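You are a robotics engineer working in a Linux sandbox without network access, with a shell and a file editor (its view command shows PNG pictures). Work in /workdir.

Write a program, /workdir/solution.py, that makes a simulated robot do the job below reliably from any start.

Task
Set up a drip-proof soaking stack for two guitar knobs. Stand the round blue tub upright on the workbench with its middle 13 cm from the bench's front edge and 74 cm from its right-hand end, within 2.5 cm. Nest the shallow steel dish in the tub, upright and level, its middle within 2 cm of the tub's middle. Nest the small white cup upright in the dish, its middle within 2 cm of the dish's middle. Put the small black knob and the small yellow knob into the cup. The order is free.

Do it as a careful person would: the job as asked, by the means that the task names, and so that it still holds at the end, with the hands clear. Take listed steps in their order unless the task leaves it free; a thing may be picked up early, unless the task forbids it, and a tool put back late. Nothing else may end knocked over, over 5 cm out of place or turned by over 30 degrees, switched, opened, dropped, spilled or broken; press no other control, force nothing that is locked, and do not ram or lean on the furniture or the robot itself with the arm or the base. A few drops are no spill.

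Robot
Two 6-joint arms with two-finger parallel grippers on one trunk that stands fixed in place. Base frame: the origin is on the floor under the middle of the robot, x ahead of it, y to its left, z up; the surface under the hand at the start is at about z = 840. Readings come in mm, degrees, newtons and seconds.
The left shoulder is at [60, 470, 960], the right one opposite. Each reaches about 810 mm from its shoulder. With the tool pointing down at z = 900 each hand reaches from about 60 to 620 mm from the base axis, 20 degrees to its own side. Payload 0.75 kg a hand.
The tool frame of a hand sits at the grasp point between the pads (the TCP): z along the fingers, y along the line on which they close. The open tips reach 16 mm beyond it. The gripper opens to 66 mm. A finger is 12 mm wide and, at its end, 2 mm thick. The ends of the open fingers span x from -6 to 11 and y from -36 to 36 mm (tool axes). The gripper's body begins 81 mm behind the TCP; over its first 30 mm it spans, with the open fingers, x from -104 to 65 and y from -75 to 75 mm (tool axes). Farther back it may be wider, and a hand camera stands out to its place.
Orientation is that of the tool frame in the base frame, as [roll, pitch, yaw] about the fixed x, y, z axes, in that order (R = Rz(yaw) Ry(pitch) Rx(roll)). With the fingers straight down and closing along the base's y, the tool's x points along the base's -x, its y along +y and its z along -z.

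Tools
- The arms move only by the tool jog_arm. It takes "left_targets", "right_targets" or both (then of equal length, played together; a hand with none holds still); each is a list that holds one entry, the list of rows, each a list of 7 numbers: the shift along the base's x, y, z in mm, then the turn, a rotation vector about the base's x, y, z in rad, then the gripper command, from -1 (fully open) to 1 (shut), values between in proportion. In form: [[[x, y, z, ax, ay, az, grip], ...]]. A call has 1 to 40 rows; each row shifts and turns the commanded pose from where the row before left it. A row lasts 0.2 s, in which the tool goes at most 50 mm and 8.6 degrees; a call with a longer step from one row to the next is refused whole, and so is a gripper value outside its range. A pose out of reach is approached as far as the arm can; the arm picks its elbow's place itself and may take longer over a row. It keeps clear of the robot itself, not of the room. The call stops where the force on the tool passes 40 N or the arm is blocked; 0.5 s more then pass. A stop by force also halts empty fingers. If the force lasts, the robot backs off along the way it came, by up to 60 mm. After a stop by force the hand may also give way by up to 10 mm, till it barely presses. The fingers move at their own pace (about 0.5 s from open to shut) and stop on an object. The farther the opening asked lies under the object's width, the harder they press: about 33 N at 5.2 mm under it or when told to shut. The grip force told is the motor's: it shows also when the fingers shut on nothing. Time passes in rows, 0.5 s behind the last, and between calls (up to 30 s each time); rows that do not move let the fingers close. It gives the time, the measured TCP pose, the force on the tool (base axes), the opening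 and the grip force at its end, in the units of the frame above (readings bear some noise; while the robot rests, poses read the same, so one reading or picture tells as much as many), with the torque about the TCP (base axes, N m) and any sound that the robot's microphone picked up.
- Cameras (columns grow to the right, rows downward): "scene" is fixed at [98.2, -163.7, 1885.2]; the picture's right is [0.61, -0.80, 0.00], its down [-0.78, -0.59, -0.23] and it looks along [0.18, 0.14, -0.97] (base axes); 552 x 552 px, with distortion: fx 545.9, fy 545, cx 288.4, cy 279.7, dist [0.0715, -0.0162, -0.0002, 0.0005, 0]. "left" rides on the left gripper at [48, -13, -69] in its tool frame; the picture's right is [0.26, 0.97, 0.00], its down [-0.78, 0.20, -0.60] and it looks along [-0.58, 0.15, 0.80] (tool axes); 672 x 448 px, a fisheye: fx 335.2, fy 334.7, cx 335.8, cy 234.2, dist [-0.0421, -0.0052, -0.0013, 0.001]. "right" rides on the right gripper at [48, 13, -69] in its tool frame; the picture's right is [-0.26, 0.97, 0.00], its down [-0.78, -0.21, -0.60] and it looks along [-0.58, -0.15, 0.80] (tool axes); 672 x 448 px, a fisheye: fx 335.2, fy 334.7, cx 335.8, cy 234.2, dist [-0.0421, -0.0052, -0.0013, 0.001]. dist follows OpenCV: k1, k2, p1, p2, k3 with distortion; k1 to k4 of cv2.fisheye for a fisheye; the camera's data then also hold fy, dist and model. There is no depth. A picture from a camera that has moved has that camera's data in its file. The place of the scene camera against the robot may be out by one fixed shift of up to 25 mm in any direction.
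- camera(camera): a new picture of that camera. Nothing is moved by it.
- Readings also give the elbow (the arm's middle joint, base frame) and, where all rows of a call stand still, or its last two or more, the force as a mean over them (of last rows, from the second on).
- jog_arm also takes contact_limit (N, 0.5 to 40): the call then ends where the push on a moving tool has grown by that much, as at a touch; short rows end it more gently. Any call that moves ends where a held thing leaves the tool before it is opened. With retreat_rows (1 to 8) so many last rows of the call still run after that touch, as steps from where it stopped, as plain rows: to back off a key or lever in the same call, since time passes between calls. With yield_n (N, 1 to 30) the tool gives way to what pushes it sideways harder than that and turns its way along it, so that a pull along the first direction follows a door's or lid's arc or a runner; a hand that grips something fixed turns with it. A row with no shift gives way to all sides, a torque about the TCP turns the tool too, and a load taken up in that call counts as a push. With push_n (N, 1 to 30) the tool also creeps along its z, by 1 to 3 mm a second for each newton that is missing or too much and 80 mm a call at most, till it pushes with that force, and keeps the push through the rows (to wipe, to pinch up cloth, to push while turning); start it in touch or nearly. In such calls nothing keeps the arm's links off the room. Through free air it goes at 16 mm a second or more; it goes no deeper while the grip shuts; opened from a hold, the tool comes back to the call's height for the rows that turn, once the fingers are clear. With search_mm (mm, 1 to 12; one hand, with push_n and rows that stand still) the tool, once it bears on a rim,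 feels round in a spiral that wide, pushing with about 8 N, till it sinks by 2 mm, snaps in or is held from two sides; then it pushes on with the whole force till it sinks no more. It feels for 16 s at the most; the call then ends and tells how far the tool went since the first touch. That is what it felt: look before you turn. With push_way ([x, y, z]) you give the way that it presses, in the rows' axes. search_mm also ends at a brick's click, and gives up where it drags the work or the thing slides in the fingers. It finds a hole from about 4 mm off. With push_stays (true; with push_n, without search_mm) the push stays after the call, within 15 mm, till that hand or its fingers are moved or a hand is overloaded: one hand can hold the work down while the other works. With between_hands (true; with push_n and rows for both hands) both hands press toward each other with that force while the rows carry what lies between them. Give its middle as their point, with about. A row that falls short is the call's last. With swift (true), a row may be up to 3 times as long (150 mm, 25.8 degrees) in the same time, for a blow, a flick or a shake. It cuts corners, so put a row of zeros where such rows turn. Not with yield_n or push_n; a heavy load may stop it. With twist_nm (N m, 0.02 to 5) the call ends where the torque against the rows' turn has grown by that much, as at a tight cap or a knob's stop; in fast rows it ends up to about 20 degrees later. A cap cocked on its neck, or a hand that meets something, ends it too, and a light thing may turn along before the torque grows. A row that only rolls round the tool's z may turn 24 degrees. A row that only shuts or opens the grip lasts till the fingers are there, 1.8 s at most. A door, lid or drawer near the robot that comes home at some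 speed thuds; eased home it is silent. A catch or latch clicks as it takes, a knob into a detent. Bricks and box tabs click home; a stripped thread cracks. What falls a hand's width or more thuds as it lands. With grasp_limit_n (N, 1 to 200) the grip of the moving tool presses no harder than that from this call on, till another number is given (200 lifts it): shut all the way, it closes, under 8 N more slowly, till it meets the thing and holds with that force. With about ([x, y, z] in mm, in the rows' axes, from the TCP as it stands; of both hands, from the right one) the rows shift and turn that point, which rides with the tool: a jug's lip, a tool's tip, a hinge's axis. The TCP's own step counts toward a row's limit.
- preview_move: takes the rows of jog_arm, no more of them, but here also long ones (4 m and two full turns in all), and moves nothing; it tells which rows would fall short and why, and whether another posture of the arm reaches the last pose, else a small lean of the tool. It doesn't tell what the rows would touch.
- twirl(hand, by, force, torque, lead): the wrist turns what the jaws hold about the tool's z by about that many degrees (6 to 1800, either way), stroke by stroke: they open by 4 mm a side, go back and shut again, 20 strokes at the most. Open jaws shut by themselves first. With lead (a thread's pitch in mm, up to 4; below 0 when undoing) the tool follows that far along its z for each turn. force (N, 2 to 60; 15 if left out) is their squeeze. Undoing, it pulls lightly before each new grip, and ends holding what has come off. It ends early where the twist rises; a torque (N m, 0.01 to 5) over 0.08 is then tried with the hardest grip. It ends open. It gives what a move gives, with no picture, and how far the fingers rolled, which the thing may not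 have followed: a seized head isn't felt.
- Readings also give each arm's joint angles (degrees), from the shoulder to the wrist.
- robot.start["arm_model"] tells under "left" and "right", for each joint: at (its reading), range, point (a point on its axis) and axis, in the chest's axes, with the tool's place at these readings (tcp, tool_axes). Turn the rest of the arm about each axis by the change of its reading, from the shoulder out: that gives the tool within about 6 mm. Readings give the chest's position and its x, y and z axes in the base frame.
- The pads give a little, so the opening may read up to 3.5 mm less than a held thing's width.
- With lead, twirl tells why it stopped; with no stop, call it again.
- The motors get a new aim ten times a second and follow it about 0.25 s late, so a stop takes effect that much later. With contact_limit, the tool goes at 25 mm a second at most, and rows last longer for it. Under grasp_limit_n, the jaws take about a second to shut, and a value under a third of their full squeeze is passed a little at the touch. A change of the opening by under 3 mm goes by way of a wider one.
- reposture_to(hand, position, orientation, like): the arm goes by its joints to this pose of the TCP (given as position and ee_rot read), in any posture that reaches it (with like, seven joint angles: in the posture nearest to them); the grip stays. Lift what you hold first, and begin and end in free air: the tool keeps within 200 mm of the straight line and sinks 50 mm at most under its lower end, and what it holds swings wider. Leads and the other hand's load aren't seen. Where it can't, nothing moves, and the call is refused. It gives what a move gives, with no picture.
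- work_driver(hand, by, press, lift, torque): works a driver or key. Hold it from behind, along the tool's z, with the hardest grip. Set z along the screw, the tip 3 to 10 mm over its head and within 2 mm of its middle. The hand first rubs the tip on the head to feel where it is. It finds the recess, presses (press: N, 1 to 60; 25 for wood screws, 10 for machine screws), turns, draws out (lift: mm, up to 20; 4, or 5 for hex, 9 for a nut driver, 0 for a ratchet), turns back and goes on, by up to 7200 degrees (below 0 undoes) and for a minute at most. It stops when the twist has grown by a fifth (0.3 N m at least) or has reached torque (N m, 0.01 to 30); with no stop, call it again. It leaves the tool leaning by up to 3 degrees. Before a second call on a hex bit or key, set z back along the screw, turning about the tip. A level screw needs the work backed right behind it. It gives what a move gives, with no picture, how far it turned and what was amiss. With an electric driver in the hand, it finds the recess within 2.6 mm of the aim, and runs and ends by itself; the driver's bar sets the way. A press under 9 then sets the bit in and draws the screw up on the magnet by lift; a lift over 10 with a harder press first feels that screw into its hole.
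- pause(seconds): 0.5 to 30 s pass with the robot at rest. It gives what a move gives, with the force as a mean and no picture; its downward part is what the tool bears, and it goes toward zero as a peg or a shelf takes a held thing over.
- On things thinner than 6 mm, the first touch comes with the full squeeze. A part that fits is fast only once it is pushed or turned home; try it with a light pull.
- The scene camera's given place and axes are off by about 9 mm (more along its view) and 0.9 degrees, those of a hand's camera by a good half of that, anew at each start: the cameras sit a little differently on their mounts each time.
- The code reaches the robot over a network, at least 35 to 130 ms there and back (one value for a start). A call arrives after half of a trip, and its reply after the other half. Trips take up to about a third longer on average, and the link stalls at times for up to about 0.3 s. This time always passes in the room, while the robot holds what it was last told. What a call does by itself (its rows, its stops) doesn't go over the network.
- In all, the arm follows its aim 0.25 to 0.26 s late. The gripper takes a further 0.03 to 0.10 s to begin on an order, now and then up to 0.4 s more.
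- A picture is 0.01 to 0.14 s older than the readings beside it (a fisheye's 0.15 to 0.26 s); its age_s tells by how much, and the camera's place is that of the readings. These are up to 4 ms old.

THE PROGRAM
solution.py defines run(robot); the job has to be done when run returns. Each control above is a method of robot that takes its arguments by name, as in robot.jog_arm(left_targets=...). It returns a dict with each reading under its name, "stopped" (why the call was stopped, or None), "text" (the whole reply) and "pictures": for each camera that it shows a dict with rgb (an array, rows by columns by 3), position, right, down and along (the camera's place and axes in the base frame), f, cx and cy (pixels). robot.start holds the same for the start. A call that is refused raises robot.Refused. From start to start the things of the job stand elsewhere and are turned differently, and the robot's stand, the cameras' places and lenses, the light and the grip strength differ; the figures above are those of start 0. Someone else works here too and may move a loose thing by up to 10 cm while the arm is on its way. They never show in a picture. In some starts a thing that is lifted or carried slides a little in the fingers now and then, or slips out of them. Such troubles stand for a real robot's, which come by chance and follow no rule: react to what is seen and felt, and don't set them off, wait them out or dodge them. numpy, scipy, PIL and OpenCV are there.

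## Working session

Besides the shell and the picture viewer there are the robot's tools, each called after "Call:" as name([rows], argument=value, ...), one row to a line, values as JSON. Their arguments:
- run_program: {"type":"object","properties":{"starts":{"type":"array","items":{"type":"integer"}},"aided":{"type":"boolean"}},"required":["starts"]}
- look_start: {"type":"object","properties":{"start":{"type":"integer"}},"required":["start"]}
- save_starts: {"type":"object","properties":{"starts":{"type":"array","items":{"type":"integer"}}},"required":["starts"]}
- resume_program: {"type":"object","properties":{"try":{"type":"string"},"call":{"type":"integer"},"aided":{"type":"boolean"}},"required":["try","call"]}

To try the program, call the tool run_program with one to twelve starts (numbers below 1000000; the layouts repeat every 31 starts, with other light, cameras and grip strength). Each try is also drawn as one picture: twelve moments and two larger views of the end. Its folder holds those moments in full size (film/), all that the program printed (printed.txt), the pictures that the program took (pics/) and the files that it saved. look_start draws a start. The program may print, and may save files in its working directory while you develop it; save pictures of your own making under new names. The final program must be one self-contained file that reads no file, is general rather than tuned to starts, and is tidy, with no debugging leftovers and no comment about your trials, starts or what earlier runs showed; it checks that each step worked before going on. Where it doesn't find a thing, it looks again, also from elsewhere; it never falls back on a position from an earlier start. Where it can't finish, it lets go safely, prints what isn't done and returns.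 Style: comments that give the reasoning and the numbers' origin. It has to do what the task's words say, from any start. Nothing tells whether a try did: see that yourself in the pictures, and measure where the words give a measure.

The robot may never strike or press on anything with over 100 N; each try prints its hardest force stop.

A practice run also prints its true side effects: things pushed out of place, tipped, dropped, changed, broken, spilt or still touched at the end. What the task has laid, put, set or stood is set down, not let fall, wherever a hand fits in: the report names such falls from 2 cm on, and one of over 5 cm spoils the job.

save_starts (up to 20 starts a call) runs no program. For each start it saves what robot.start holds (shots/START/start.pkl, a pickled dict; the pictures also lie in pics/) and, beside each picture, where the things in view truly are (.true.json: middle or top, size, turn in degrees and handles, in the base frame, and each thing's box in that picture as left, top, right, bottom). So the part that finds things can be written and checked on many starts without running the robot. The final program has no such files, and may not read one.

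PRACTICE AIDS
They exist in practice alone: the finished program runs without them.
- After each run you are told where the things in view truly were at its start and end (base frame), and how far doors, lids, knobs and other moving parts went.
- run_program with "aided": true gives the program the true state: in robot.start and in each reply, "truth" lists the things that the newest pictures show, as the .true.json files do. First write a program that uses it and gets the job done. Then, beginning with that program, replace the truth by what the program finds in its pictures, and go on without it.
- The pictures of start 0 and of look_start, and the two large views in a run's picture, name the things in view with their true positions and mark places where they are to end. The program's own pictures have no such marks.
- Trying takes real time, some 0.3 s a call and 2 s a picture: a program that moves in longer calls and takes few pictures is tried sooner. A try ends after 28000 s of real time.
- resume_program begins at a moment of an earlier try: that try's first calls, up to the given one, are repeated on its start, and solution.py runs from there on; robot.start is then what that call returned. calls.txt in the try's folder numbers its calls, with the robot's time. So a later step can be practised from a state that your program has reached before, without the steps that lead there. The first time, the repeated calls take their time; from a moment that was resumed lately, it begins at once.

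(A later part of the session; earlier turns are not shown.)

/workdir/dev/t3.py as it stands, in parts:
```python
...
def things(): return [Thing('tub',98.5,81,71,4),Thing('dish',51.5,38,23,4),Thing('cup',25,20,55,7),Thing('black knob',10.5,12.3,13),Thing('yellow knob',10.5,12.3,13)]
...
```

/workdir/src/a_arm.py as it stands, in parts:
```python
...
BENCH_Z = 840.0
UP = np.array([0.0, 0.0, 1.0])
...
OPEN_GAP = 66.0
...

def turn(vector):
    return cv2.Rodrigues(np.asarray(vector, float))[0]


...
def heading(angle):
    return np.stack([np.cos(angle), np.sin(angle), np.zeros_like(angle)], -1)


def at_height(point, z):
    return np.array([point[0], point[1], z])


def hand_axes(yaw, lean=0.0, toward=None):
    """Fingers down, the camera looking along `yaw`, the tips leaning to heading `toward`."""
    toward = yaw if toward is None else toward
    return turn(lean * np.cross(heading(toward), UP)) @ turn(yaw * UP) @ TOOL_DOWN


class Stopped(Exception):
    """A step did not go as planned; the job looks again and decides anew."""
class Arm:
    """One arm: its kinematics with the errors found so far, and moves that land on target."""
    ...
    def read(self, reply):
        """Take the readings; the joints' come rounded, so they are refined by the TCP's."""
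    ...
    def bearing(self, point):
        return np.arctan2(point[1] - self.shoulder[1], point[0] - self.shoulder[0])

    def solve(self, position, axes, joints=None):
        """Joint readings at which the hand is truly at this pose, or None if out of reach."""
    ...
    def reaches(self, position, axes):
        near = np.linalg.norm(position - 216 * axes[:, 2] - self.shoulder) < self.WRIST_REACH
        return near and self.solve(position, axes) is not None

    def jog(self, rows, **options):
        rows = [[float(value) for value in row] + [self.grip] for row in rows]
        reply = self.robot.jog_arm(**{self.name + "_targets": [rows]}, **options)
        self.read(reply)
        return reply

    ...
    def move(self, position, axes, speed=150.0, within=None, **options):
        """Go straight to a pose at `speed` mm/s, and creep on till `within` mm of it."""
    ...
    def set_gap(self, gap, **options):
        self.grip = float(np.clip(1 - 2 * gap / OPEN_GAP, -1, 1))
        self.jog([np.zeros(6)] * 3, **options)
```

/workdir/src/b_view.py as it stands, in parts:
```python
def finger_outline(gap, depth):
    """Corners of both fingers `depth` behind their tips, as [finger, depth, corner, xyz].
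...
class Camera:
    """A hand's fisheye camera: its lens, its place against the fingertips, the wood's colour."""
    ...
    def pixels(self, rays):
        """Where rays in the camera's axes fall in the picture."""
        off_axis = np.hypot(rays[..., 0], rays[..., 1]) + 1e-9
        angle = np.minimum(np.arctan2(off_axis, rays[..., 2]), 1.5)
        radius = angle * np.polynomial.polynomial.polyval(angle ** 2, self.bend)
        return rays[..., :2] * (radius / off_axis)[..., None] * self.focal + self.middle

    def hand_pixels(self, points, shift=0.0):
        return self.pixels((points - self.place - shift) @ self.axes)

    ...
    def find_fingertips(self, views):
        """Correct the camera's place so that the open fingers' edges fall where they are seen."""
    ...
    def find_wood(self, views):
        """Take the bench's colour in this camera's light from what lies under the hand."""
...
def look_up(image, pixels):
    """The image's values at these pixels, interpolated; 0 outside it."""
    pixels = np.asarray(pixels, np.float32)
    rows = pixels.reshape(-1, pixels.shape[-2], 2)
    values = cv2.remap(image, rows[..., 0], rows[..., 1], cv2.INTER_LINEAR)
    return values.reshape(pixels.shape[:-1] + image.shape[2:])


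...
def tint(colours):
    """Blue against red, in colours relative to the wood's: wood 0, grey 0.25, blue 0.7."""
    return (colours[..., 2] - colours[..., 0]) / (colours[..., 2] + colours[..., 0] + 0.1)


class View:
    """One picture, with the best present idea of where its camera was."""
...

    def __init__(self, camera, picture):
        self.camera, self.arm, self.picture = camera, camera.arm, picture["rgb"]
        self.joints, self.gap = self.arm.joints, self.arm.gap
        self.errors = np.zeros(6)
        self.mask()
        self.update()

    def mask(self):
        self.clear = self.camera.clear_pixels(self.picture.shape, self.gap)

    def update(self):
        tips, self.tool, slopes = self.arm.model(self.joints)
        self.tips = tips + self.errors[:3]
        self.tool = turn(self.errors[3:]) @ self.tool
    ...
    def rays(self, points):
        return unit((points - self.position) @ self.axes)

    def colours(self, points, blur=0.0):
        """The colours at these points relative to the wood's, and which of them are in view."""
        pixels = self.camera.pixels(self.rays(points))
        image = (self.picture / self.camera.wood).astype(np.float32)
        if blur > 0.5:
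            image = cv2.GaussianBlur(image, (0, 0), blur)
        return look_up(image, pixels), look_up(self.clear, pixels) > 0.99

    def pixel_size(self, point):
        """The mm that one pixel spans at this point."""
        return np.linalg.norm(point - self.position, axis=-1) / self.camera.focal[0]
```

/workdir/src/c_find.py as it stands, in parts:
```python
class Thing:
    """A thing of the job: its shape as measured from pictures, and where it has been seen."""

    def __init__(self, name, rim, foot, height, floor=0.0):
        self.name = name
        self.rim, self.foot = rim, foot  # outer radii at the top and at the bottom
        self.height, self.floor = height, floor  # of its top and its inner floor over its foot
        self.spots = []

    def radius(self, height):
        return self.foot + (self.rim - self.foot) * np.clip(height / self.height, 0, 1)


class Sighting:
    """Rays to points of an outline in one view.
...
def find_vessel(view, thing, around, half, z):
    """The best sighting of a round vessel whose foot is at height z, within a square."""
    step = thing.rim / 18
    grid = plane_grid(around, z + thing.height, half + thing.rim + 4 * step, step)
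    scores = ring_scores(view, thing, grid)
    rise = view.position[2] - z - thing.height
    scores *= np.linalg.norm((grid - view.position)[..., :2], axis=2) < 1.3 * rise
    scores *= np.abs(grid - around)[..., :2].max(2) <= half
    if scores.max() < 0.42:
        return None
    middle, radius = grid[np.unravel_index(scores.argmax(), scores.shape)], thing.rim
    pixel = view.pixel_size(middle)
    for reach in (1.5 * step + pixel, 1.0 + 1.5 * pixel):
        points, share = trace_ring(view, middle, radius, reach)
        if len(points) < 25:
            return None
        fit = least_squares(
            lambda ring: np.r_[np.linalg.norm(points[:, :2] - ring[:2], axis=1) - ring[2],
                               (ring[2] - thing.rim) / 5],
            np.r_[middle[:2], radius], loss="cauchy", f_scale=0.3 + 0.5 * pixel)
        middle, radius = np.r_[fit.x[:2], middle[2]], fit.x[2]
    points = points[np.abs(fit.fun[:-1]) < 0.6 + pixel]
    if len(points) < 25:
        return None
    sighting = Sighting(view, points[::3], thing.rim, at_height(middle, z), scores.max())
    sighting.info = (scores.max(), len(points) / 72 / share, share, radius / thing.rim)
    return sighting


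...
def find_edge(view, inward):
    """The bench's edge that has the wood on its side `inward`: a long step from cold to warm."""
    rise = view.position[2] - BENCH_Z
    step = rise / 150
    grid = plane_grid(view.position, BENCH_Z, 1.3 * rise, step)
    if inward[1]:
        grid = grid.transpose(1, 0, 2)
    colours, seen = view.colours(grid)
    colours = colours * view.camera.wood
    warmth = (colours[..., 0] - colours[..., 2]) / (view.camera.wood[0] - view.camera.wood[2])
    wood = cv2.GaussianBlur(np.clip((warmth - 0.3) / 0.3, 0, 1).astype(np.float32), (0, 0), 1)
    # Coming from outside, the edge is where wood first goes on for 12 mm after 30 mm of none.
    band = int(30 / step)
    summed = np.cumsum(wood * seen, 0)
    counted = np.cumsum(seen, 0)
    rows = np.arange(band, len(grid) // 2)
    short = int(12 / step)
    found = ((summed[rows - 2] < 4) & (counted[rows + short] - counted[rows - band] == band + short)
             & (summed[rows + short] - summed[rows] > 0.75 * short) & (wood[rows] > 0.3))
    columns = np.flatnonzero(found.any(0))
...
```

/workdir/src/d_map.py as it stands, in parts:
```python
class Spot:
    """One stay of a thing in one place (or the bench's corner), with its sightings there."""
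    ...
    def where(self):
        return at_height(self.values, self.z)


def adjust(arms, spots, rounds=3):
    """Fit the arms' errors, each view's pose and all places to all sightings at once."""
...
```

View /workdir/dev/m1.png

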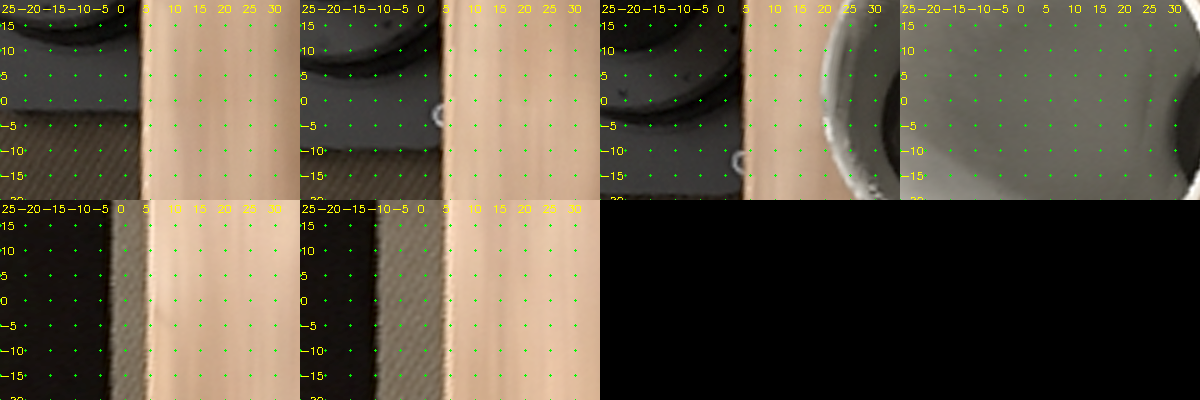

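```bash
cd /workdir; export OMP_NUM_THREADS=1 OPENBLAS_NUM_THREADS=1; python3 - <<'EOF'
s=open('src/c_find.py').read()
a=s.index("    colours = colours * view.camera.wood\n"); b=s.index("    # Coming from outside")
s=s[:a]+'''    # The floor is far darker than the wood; walls and metal are greyer.
    wood = cv2.GaussianBlur(np.float32((colours[..., 0] > 0.58) & (tint(colours) < 0.1)), (0, 0), 1)
'''+s[b:]
s=s.replace('''    if len(points) < 25:
        return None
    sighting = Sighting(view, points[::3], thing.rim, at_height(middle, z), scores.max())
    sighting.info = (scores.max(), len(points) / 72 / share, share, radius / thing.rim)
    return sighting
''','''    quality = scores.max() * len(points) / 72 / max(share, 0.1)
    info = (scores.max(), len(points) / 72 / max(share, 0.1), share, radius / thing.rim)
    if len(points) < 25 or quality < 0.42 or abs(radius - thing.rim) > 0.5 + 0.06 * thing.rim:
        DEBUG('reject', thing.name, middle, np.round(info, 2).tolist())
        return []
    sighting = Sighting(view, points[::3], thing.rim, at_height(middle, z), quality)
    sighting.info = info
    return [sighting]
''').replace('''    if scores.max() < 0.42:
        return None''','''    if scores.max() < 0.42:
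        return []''').replace('''        if len(points) < 25:
            return None
        fit''','''        if len(points) < 25:
            return []
        fit''')
s=s.replace('''        self.spots = []
''','''        self.is_knob = not floor
        self.spot = None  # where it is believed to be
''')
open('src/c_find.py','w').write(s)
s=open('src/b_view.py').read()
s=s.replace("def __init__(self, camera, picture):","def __init__(self, camera, picture, held=None):").replace('''        self.errors = np.zeros(6)
        self.mask()''','''        self.held = held  # points of what the hand holds, in the hand's axes
        self.errors = np.zeros(6)
        self.mask()''').replace('''self.picture.shape, self.gap)
''','''self.picture.shape, self.gap)
        if self.held is not None:
            hull = cv2.convexHull(np.round(self.camera.hand_pixels(self.held)).astype(np.int32))
            cv2.fillConvexPoly(self.clear, hull, 0)
''')
open('src/b_view.py','w').write(s)
s=open('src/a_arm.py').read()
s=s.replace('''

def turn(vector):''','''

def DEBUG(*words):
    pass


def turn(vector):''',1)
open('src/a_arm.py','w').write(s)
EOF
cat > src/e_job.py <<'EOF'


def hand_points(gap):
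    """Points over the fingers, the camera and the body's near face, in the hand's axes."""
    fingers = finger_outline(gap, np.arange(0, 76, 4))
    fingers = np.concatenate([fingers, (fingers + np.roll(fingers, 1, 2)) / 2], 2)
    body = np.mgrid[-107:63:8j, -75:75:7j, -97:-97:1j].reshape(3, -1).T
    camera = np.mgrid[30:70:3j, -35:35:4j, -72:-72:1j].reshape(3, -1).T
    return np.vstack([fingers.reshape(-1, 3), body, camera])


class Grip:
    """A way to hold a round thing: the tips' offset from its foot and the hand's axes.

    Both may be turned about the vertical at will, at picking up and again at setting down.
    """

    def __init__(self, offset, axes, open_gap, free_gap, force, sag=0.0):
        self.offset, self.axes = np.array(offset, float), axes
        self.open_gap, self.free_gap, self.force = open_gap, free_gap, force
        self.sag = sag  # how far the thing tips away from the hand once it hangs

    def pose(self, foot, angle):
        about = turn(angle * UP)
        return foot + about @ self.offset, about @ self.axes

    def outline(self, thing, margin):
        """Points round the held thing, in the hand's axes."""
        ring = heading(np.linspace(0, 2 * np.pi, 24, endpoint=False))
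        points = np.vstack([ring * (thing.foot + margin) - margin * UP,
                            ring * (thing.rim + margin) + (thing.height + margin) * UP])
        return (points - self.offset) @ turn([0, self.sag, 0]).T @ self.axes


def grips(thing):
    """Ways to hold a thing, the better ones first."""
    if thing.is_knob:
        # By its upper half, so that it hangs low in the cup.
        return [Grip([0, 0, 5.5], hand_axes(0.0, np.radians(lean)), 44, 27, 15)
                for lean in (0, 15, 30)]
    if thing.name == "cup":
        # Across its outside, above the dish's rim and above its own centre of weight.
        return [Grip([28 * np.tan(np.radians(lean)) / 3, 0, 28], hand_axes(0.0, np.radians(lean)),
                     OPEN_GAP, OPEN_GAP, 15) for lean in (8, 17, 26)]
    # The wide vessels are pinched by the wall, with the camera to either side. The fingers
    # lean with the tub's wall; in the tub there is no room to lean as far as the dish's.
    wall = np.arctan2(thing.rim - thing.foot, thing.height)
    if thing.name == "tub":
        lean, height, gaps = wall, thing.height - 30, (40, 30)
    else:
        lean, height, gaps = np.radians(10), thing.height - 13, (26, 16)
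    radius = thing.radius(height) + (thing.height - height) * (np.tan(wall) - np.tan(lean)) / 2
    return [Grip([0.7 - radius, 0, height], hand_axes(side * np.pi / 2, lean, 0.0), *gaps, 200,
                 wall - lean) for side in (1, -1)]


class Job:
    """Looks at the bench, does the first thing that is still amiss, and looks again."""

    FROM_FRONT, FROM_RIGHT = 130.0, 740.0
    CLEAR_Z = 945.0  # empty fingertips pass over everything of the job at this height
    # Fingertip places, yaws and leans (degrees) whose views together cover the strip of bench
    # within reach and its two edges, from enough directions to show the arm's errors.
    SWEEPS = {
        "right": [(370, -200, 1040, -40, -5), (330, -250, 1030, 90, 10), (330, -450, 1030, 90, 0),
                  (300, -330, 1050, 0, -15), (330, -660, 1060, -20, -15), (340, -600, 1040, -90, 5)],
        "left": [(340, 170, 1090, 60, 0), (300, 280, 1090, 0, -15), (340, 140, 1060, -80, 10),
                 (340, 400, 1080, -90, 0)],
    }

    def __init__(self, robot):
        self.robot = robot
        self.right, self.left = self.arms = [Arm(robot, "right"), Arm(robot, "left")]
        self.cameras = {arm: Camera(arm) for arm in self.arms}
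        self.tub = Thing("tub", 98.5, 81.0, 71.0, 4.0)
        self.dish = Thing("dish", 51.5, 38.0, 23.0, 4.0)
        self.cup = Thing("cup", 25.0, 20.0, 55.0, 7.0)
        self.knobs = [Thing(colour + " knob", 11.0, 12.0, 13.0) for colour in ("black", "yellow")]
        self.things = [self.tub, self.dish, self.cup] + self.knobs
        self.corner = None  # of the bench: its front edge and its right-hand end
        self.spots = []  # all that were ever seen, since each helps to fit the arms
        self.in_cup = set()
        self.held = None  # the arm, the thing and the grip

    # ---- Seeing

    def foot_z(self, thing, where):
        """The height that a thing stands at there: on the bench, or on the floors under it."""
        under = self.things[:min(self.things.index(thing), 2)]
        return BENCH_Z + sum(vessel.floor for vessel in under if vessel.spot
                             and distance(vessel.spot.where, where) < vessel.foot)

    def on_bench(self, where):
        """Whether a place lies on the strip of the bench that the hands reach."""
        depth = where[0] - self.corner.values[0]
        return -15 < depth < 370 and where[1] > self.corner.values[1]

    def find(self, view, thing, around, half):
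        """The best sighting of a thing within a square, or None."""
        finder = find_knob if thing.is_knob else find_vessel
        z = self.foot_z(thing, around) if half < 50 else BENCH_Z
        found = [sighting for sighting in finder(view, thing, around, half, z)
                 if self.on_bench(sighting.where)
                 and (thing is self.tub or self.within_reach(sighting.where))]
        best = max(found, key=lambda sighting: sighting.quality, default=None)
        if best and half >= 50 and self.foot_z(thing, best.where) != z:
            return self.find(view, thing, best.where, 15)
        return best

    def within_reach(self, where):
        return distance(where, self.right.shoulder) < 700

    def note(self, thing, sighting, gate=4.0):
        """Count a sighting to the thing's spot, or to a new one if it is elsewhere."""
        gate += 3 * sighting.view.pixel_size(sighting.where)
        if not thing.spot or np.linalg.norm(thing.spot.where - sighting.where) > gate:
            DEBUG('new spot', thing.name, sighting.where, np.round(sighting.info, 2).tolist(),
                  'was', thing.spot and thing.spot.where)
            thing.spot = Spot(sighting.where)
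            self.spots.append(thing.spot)
        thing.spot.sightings.append(sighting)

    def picture(self, arm):
        held = None
        if self.held and self.held[0] is arm:
            held = self.held[2].outline(self.held[1], 5)
        return View(self.cameras[arm], self.robot.camera(camera=arm.name)["pictures"][arm.name], held)

    def observe(self, arm, wanted=()):
        """Take a picture, bring the map up to date and tell which things it shows."""
        view = self.picture(arm)
        shown = []
        for thing in self.things:
            if thing in self.in_cup or self.held and thing is self.held[1]:
                continue
            sighting = thing.spot and self.find(view, thing, thing.spot.where, 20)
            if not sighting and (thing in wanted or not thing.spot or view.shows(thing)):
                sighting = self.find(view, thing, view.position, view.position[2] - BENCH_Z)
            if sighting:
                self.note(thing, sighting)
                shown.append(thing)
                DEBUG('  see', thing.name, sighting.where, np.round(sighting.info, 2).tolist())
        adjust(self.arms, self.spots, 2)
        view.update()
        self.view = view
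        return shown

    def sweep(self, arm):
        """Go through the arm's viewing poses, halting at each."""
        for x, y, z, yaw, lean in self.SWEEPS[arm.name]:
            self.travel(arm, np.array([x, y, z], float), hand_axes(*np.radians([yaw, lean])))
            yield

    def survey(self):
        """Find the bench's corner and the things, and learn both arms' errors from them."""
        views = []
        for arm in self.arms:
            camera = self.cameras[arm]
            own = [View(camera, self.robot.start["pictures"][arm.name])]
            own += [self.picture(arm) for _ in self.sweep(arm)]
            camera.find_fingertips(own)
            for view in own:
                view.mask()
                view.update()
            camera.find_wood(own)
            views += own
        # Before the fit, the same thing may seem 40 mm apart in two views; after it, 6 mm.
        for gate in (40.0, 6.0):
            self.study(views, gate)

    def study(self, views, gate):
        edges = []
        for inward in np.eye(3)[:2]:
            found = [edge for edge in (find_edge(view, inward) for view in views) if edge]
            if not found:
                raise Stopped("an edge of the bench was not seen")
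            levels = np.array([edge.where @ inward for edge in found])
            close = np.abs(levels[:, None] - levels) < 2 * gate
            agree = close[(close @ [edge.quality for edge in found]).argmax()]
            edges.append((np.median(levels[agree]), [found[i] for i in np.flatnonzero(agree)]))
        self.corner = Spot([edges[0][0], edges[1][0], BENCH_Z], np.radians(1.0))
        self.corner.sightings = edges[0][1] + edges[1][1]
        self.spots = [self.corner]
        for thing in self.things:
            spots = []
            for view in views:
                sighting = self.find(view, thing, view.position, 1.1 * (view.position[2] - BENCH_Z))
                if sighting:
                    near = [spot for spot in spots if distance(spot.where, sighting.where) < gate]
                    if not near:
                        near = [Spot(sighting.where)]
                        spots += near
                    near[0].sightings.append(sighting)
            thing.spot = max(spots, default=None,
                             key=lambda spot: sum(sighting.quality for sighting in spot.sightings))
            self.spots += [thing.spot] if thing.spot else []
        adjust(self.arms, self.spots, 6)
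        for view in views:
            view.update()

    def look_at(self, arm, point, away, yaw=0.0, wanted=()):
        """Observe with the point `away` from the camera, in the clear part of the picture."""
        for turned in (yaw, yaw / 2, 0.0):
            for lean in np.radians([-10, 0, 10, 20, 30, 40]):
                axes = hand_axes(arm.bearing(point) + turned, lean, arm.bearing(point))
                sight = axes @ [-np.sin(0.26), 0, np.cos(0.26)]
                tips = point - away * sight - axes @ self.cameras[arm].place
                tips[2] = max(tips[2], self.clear_z())
                if arm.reaches(tips, axes):
                    self.travel(arm, tips, axes)
                    return self.observe(arm, wanted)
        return []

    def locate(self, thing):
        """Look for a thing round where it was, and then all over the bench."""
        last, thing.spot = thing.spot, None
        if last:
            arm = min(self.arms, key=lambda arm: distance(arm.shoulder, last.where) - 200 * (arm is self.right and thing is not self.tub))
            for yaw in (0.0, 1.4, -1.4):
                if thing in self.look_at(arm, last.where, 300, yaw, [thing]):
                    return
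        for arm in self.arms[::-1] if thing is self.tub else self.arms:
            for _ in self.sweep(arm):
                if thing in self.observe(arm, [thing]):
                    return
        raise Stopped("the %s was not found" % thing.name)

    def goal(self):
        about = turn(self.corner.values[2] * UP)
        return self.corner.where + about @ [self.FROM_FRONT, self.FROM_RIGHT, 0]

    # ---- Moving

    def clear_z(self):
        """The height at which the tips, and what they hold, pass over everything of the job."""
        if not self.held:
            return self.CLEAR_Z
        _, thing, grip = self.held
        lowest = (grip.outline(thing, 0) @ grip.axes.T)[:, 2].min()
        return BENCH_Z + self.tub.height + 22 - lowest

    def go(self, arm, tips, axes, **options):
        stopped = arm.move(tips, axes, **options)
        if stopped:
            raise Stopped("the %s hand was stopped: %s" % (arm.name, stopped))

    def rise(self, arm, z):
        """Draw the hand up to a height: straight up, or along the fingers where reach demands."""
        tips, axes = arm.pose()
        if tips[2] < z - 6:
            for back in (0.0, 0.3, 0.6):
                above = at_height(tips, z) - back * (z - tips[2]) * heading(arm.bearing(tips))
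                if arm.reaches(above, axes):
                    break
            self.go(arm, above, axes, speed=100)

    def travel(self, arm, tips, axes, **options):
        """Bring a hand to a pose over the things, with the other hand out of its way."""
        other = self.left if arm is self.right else self.right
        if distance(other.pose()[0], tips) < 380:
            self.park(other)
        z = self.clear_z()
        self.rise(arm, z)
        speed = 120 if self.held else 180
        if tips[2] < z - 6 and distance(arm.pose()[0], tips) > 10:
            self.go(arm, at_height(tips, z), axes, speed=speed)
            speed = 80
        self.go(arm, tips, axes, speed=speed, **options)

    def park(self, arm):
        self.rise(arm, self.CLEAR_Z + 20)
        self.go(arm, arm.shoulder + [260, 0, 110], hand_axes(0.0), speed=180)

    def room(self, points, ignore=()):
        """How far these points stay from the walls of the things on the map."""
        least = np.inf
        for thing in self.things:
            if thing.spot and thing not in ignore:
                offsets = points - thing.spot.where
                section = np.c_[np.hypot(offsets[:, 0], offsets[:, 1]) - thing.foot, offsets[:, 2]]
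                wall = np.array([thing.rim - thing.foot, thing.height])
                share = np.clip(section @ wall / (wall @ wall), 0, 1)
                least = min(least, np.linalg.norm(section - share[:, None] * wall, axis=1).min())
        return least

    def best_turn(self, arm, grip, foot, gap, ignore):
        """The merit and the angle of the best turn of a grip at a place, or None."""
        options = []
        for turned in np.radians(np.arange(-160, 161, 20)):
            angle = arm.bearing(foot) + turned
            tips, axes = grip.pose(foot, angle)
            above = tips + (15 if grip.offset[2] > 35 else 85) * UP
            if arm.reaches(tips, axes) and arm.reaches(above, axes):
                room = self.room(tips + hand_points(gap) @ axes.T, ignore)
                cramped = max(170 - distance(tips - 216 * axes[:, 2], arm.shoulder), 0)
                twisted = max(abs(arm.solve(tips, axes)[5]) - 2.2, 0)
                options.append((min(room, 15) - 1.5 * abs(turned) - cramped / 10 - 10 * twisted,
                                angle))
        return max(options, default=None)

    def plan(self, thing, target):
        """The arm, the grip and its turn for picking a thing up, given where it is to go."""
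        plans = []
        for arm in self.arms:
            for rank, grip in enumerate(grips(thing)):
                here = self.best_turn(arm, grip, thing.spot.where, grip.open_gap, [thing])
                there = here and self.best_turn(arm, grip, target, grip.free_gap, [thing, self.cup])
                if there:
                    plans.append((here[0] + there[0] / 2 - rank, arm, grip, here[1]))
        if not plans:
            raise Stopped("no hand can bring the %s to its place" % thing.name)
        DEBUG('plan', thing.name, [(round(p[0], 1), p[1].name, round(np.degrees(p[3]))) for p in plans])
        return max(plans, key=lambda plan: plan[0])[1:]

    # ---- Handling

    def pick(self, thing, target):
        """Take hold of a thing, after a last look at it from just above."""
        for _ in range(4):
            arm, grip, angle = self.plan(thing, target)
            planned = thing.spot.where
            tips, axes = grip.pose(planned, angle)
            # Standing back from the thing brings it clear of the fingers in the picture.
            top = planned[2] + thing.height
            above = at_height(tips, top + (70 if thing is self.tub else 45))
            back = above + (15 if thing.is_knob else 30) * axes[:, 0]
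            back = back if arm.reaches(back, axes) else above
            arm.grip = -1.0
            self.travel(arm, back, axes)
            if thing not in self.observe(arm, [thing]):
                self.locate(thing)
            elif distance(thing.spot.where, planned) < 8:
                break
        else:
            raise Stopped("the %s is never where it was seen" % thing.name)
        tips, axes = grip.pose(thing.spot.where, angle)
        if grip.open_gap < OPEN_GAP:
            arm.set_gap(grip.open_gap)
        hover = tips - axes[:, 2] * (top + 12 - tips[2]) / -axes[2, 2]
        self.go(arm, hover, axes, speed=80, within=2.5)
        self.go(arm, tips, axes, speed=40, within=1.5)
        DEBUG('pick', thing.name, 'miss', arm.pose()[0] - tips)
        arm.set_gap(0, grasp_limit_n=grip.force)
        arm.jog([np.zeros(6)] * 4)
        DEBUG('gap', arm.gap)
        self.held = arm, thing, grip
        thing.spot = None
        self.go(arm, tips + 20 * UP, axes, speed=40)
        self.picture(arm)
        DEBUG('gap', arm.gap)

    def put(self, holder, where=None):
        """Set the held thing down in the middle of its holder, or at a place on the bench."""
        arm, thing, grip = self.held
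        for _ in range(4):
            planned = holder.spot.where + holder.floor * UP if holder else where
            foot = planned
            if thing.is_knob:
                foot = holder.spot.where + (holder.height - 10 - grip.offset[2]) * UP
            angle = self.best_turn(arm, grip, foot, grip.free_gap, [self.cup])[1]
            tips, axes = grip.pose(foot, angle)
            if thing is self.tub:
                self.go(arm, tips + 20 * UP, axes, speed=80)
                break
            above = at_height(tips, self.clear_z())
            back = above + 20 * UP + 35 * axes[:, 0]
            self.travel(arm, back if arm.reaches(back, axes) else above, axes)
            if not holder:
                break
            shown = self.observe(arm, [holder])
            DEBUG('before put', [t.name for t in shown])
            if distance(holder.spot.where, planned) < 8:
                tips = tips + at_height(holder.spot.where - planned, 0)
                break
        if thing is not self.tub:
            self.go(arm, at_height(tips, self.clear_z()), axes, speed=80)
            self.go(arm, tips + (22 if thing.is_knob else 35) * UP, axes, speed=60, within=2.0)
            self.picture(arm)
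        self.go(arm, tips, axes, speed=30, within=1.5)
        DEBUG('put', thing.name, 'miss', arm.pose()[0] - tips)
        self.picture(arm)
        arm.set_gap(grip.free_gap)
        self.held = None
        self.go(arm, tips - 30 * axes[:, 2], axes, speed=50)
        if thing.is_knob:
            self.in_cup.add(thing)
        else:
            thing.spot = Spot(at_height(tips - turn(angle * UP) @ grip.offset, foot[2]))
            self.spots.append(thing.spot)
        self.rise(arm, self.CLEAR_Z)
        arm.grip = -1.0
        return arm

    def work(self):
        self.survey()
        DEBUG('goal', self.goal(), [(t.name, t.spot and t.spot.where) for t in self.things])
        self.pick(self.tub, self.goal())
        arm = self.put(None, self.goal())
        self.look_at(arm, self.tub.spot.where + 71 * UP, 260, 0, [self.tub])
        for knob in self.knobs:
            self.pick(knob, self.cup.spot.where + 40 * UP)
            arm = self.put(self.cup)
            self.look_at(arm, self.cup.spot.where + 55 * UP, 150, 0, [self.cup])
        for thing, holder in (self.dish, self.tub), (self.cup, self.dish):
            self.pick(thing, holder.spot.where)
            arm = self.put(holder)
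            self.look_at(arm, holder.spot.where + 50 * UP, 240, 0, [thing])
        self.park(arm)
        DEBUG('end', self.goal(), [(t.name, t.spot and t.spot.where) for t in self.things])


def distance(a, b):
    """How far two points lie apart as seen from above."""
    return np.hypot(a[0] - b[0], a[1] - b[1])


def run(robot):
    Job(robot).work()
EOF
cat >> src/b_view.py <<'EOF'

    def shows(self, thing):
        """Whether most of the thing's rim ought to be in plain view."""
        rim = thing.spot.where + thing.height * UP
        ring = rim + (thing.rim + 5) * heading(np.linspace(0, 2 * np.pi, 24))
        seen = look_up(self.clear, self.camera.pixels(self.rays(ring)))
        return seen.mean() > 0.8 and distance(rim, self.position) < self.position[2] - rim[2]
EOF
cat > dev/logger.py <<'EOF'


# ---------------------------------------------------------------- development wrapper
import pickle as _pickle, traceback as _tb, time as _time
_lines = []; _robot = [None]
def DEBUG(*w): _lines.append('%3d ' % (len(_robot[0].log) - 1) + ' '.join(str(x) for x in w))
class _Log:
    def __init__(s, robot):
        s._r = robot; s.start = robot.start; s.Refused = robot.Refused; s.log = [('start', {}, robot.start)]
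    def __getattr__(s, name):
        def call(**k):
            r = getattr(s._r, name)(**k); s.log.append((name, k, r))
            if r.get('stopped'): DEBUG('[stopped: %s]' % r['stopped'])
            return r
        return call
_run = run
def run(robot):
    np.set_printoptions(precision=1, suppress=True, linewidth=200)
    r = _robot[0] = _Log(robot)
    try: _run(r)
    except Exception: DEBUG(_tb.format_exc()); print(_tb.format_exc()[-600:])
    finally:
        _pickle.dump(r.log, open('log.pkl', 'wb')); open('debug.txt', 'w').write('\n'.join(_lines) + '\n')
        print('cpu %.0f s' % _time.process_time())
EOF
cat > dev/build.sh <<'EOF'
cd /workdir; cat src/*.py dev/logger.py > solution.py; python3 -m pyflakes solution.py 2>/dev/null; python3 -c "import ast;ast.parse(open('/workdir/solution.py').read())"
EOF
sh dev/build.sh
```

```text
(no output)
```

Call:
run_program(starts=[1], aided=true)

```text
start 1: the program ran to its end; ended at 325 s after 146 calls; force stops 0; side effects: none; picture: runs/008_start1/film.png
truly, at the start (base frame, mm): plastic tub middle [367.0, 304.0, 875.0], turned -77.0 degrees; workbench front edge top [325.0, -20.0, 840.0], turned -90.0 degrees; steel parts dish middle [364.0, -211.0, 852.0], turned 0.0 degrees; floor tub top [367.0, 304.0, 844.0], turned -77.0 degrees; dosing cup middle [248.0, -249.0, 868.0], turned 172.0 degrees; parts dish top [364.0, -211.0, 844.0], turned 0.0 degrees; spare knob middle [279.0, -191.0, 846.0], turned -28.0 degrees; spare knob middle [370.0, -370.0, 846.0], turned -74.0 degrees; felt polishing pad middle [560.0, 100.0, 863.0], turned -90.0 degrees; spare fretboard middle [520.0, -260.0, 843.0], turned -88.0 degrees; polish tin middle [540.0, 180.0, 850.0], turned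 -90.0 degrees; fret brush middle [615.0, 10.0, 857.0], turned -20.0 degrees; string winder middle [602.0, -79.0, 848.0], turned -65.0 degrees; used potentiometer middle [602.0, 133.0, 854.0], turned -60.0 degrees; fret file middle [588.0, -430.0, 845.0], turned -86.0 degrees; cross screwdriver middle [520.0, 300.0, 852.0], turned -86.0 degrees
truly, at the end (base frame, mm): plastic tub middle [335.0, -17.0, 875.0], turned -104.0 degrees; workbench front edge top [325.0, -20.0, 840.0], turned -90.0 degrees; steel parts dish middle [339.0, -19.0, 856.0], turned -5.0 degrees; floor tub top [335.0, -17.0, 844.0], turned -104.0 degrees; dosing cup middle [340.0, -20.0, 876.0], turned -179.0 degrees; parts dish top [339.0, -19.0, 848.0], turned -5.0 degrees; spare knob middle [339.0, -14.0, 871.0], turned -2.0 degrees; spare knob middle [341.0, -18.0, 858.0], turned -33.0 degrees; masking tape scrap middle [520.0, 455.0, 841.0]; pliers middle [522.0, -600.0, 848.0], turned -100.0 degrees; cross screwdriver middle [520.0, 300.0, 852.0], turned -86.0 degrees; fret file middle [588.0, -430.0, 845.0], turned -86.0 degrees; masking tape scrap middle [595.0, 445.0, 841.0]; spare fretboard middle [520.0, -260.0, 843.0], turned -88.0 degrees; wire clipping middle [569.0, 324.0, 841.0], turned -115.0 degrees; wire clipping middle [574.0, 271.0, 841.0], turned 70.0 degrees
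truly, parts that move: ground wire turns from 0 (shut) to 12 (open) degrees: 3.9 at the start, 3.9 to 3.9 on the way, 3.9 at the end; top tool cabinet drawer slides from 0 (shut) to 365 (open) mm: 0 at the start, 0 to 0 on the way, 0 at the end; second tool cabinet drawer slides from 0 (shut) to 365 (open) mm: 0 at the start, 0 to 0 on the way, 0 at the end
cpu 58 s
```

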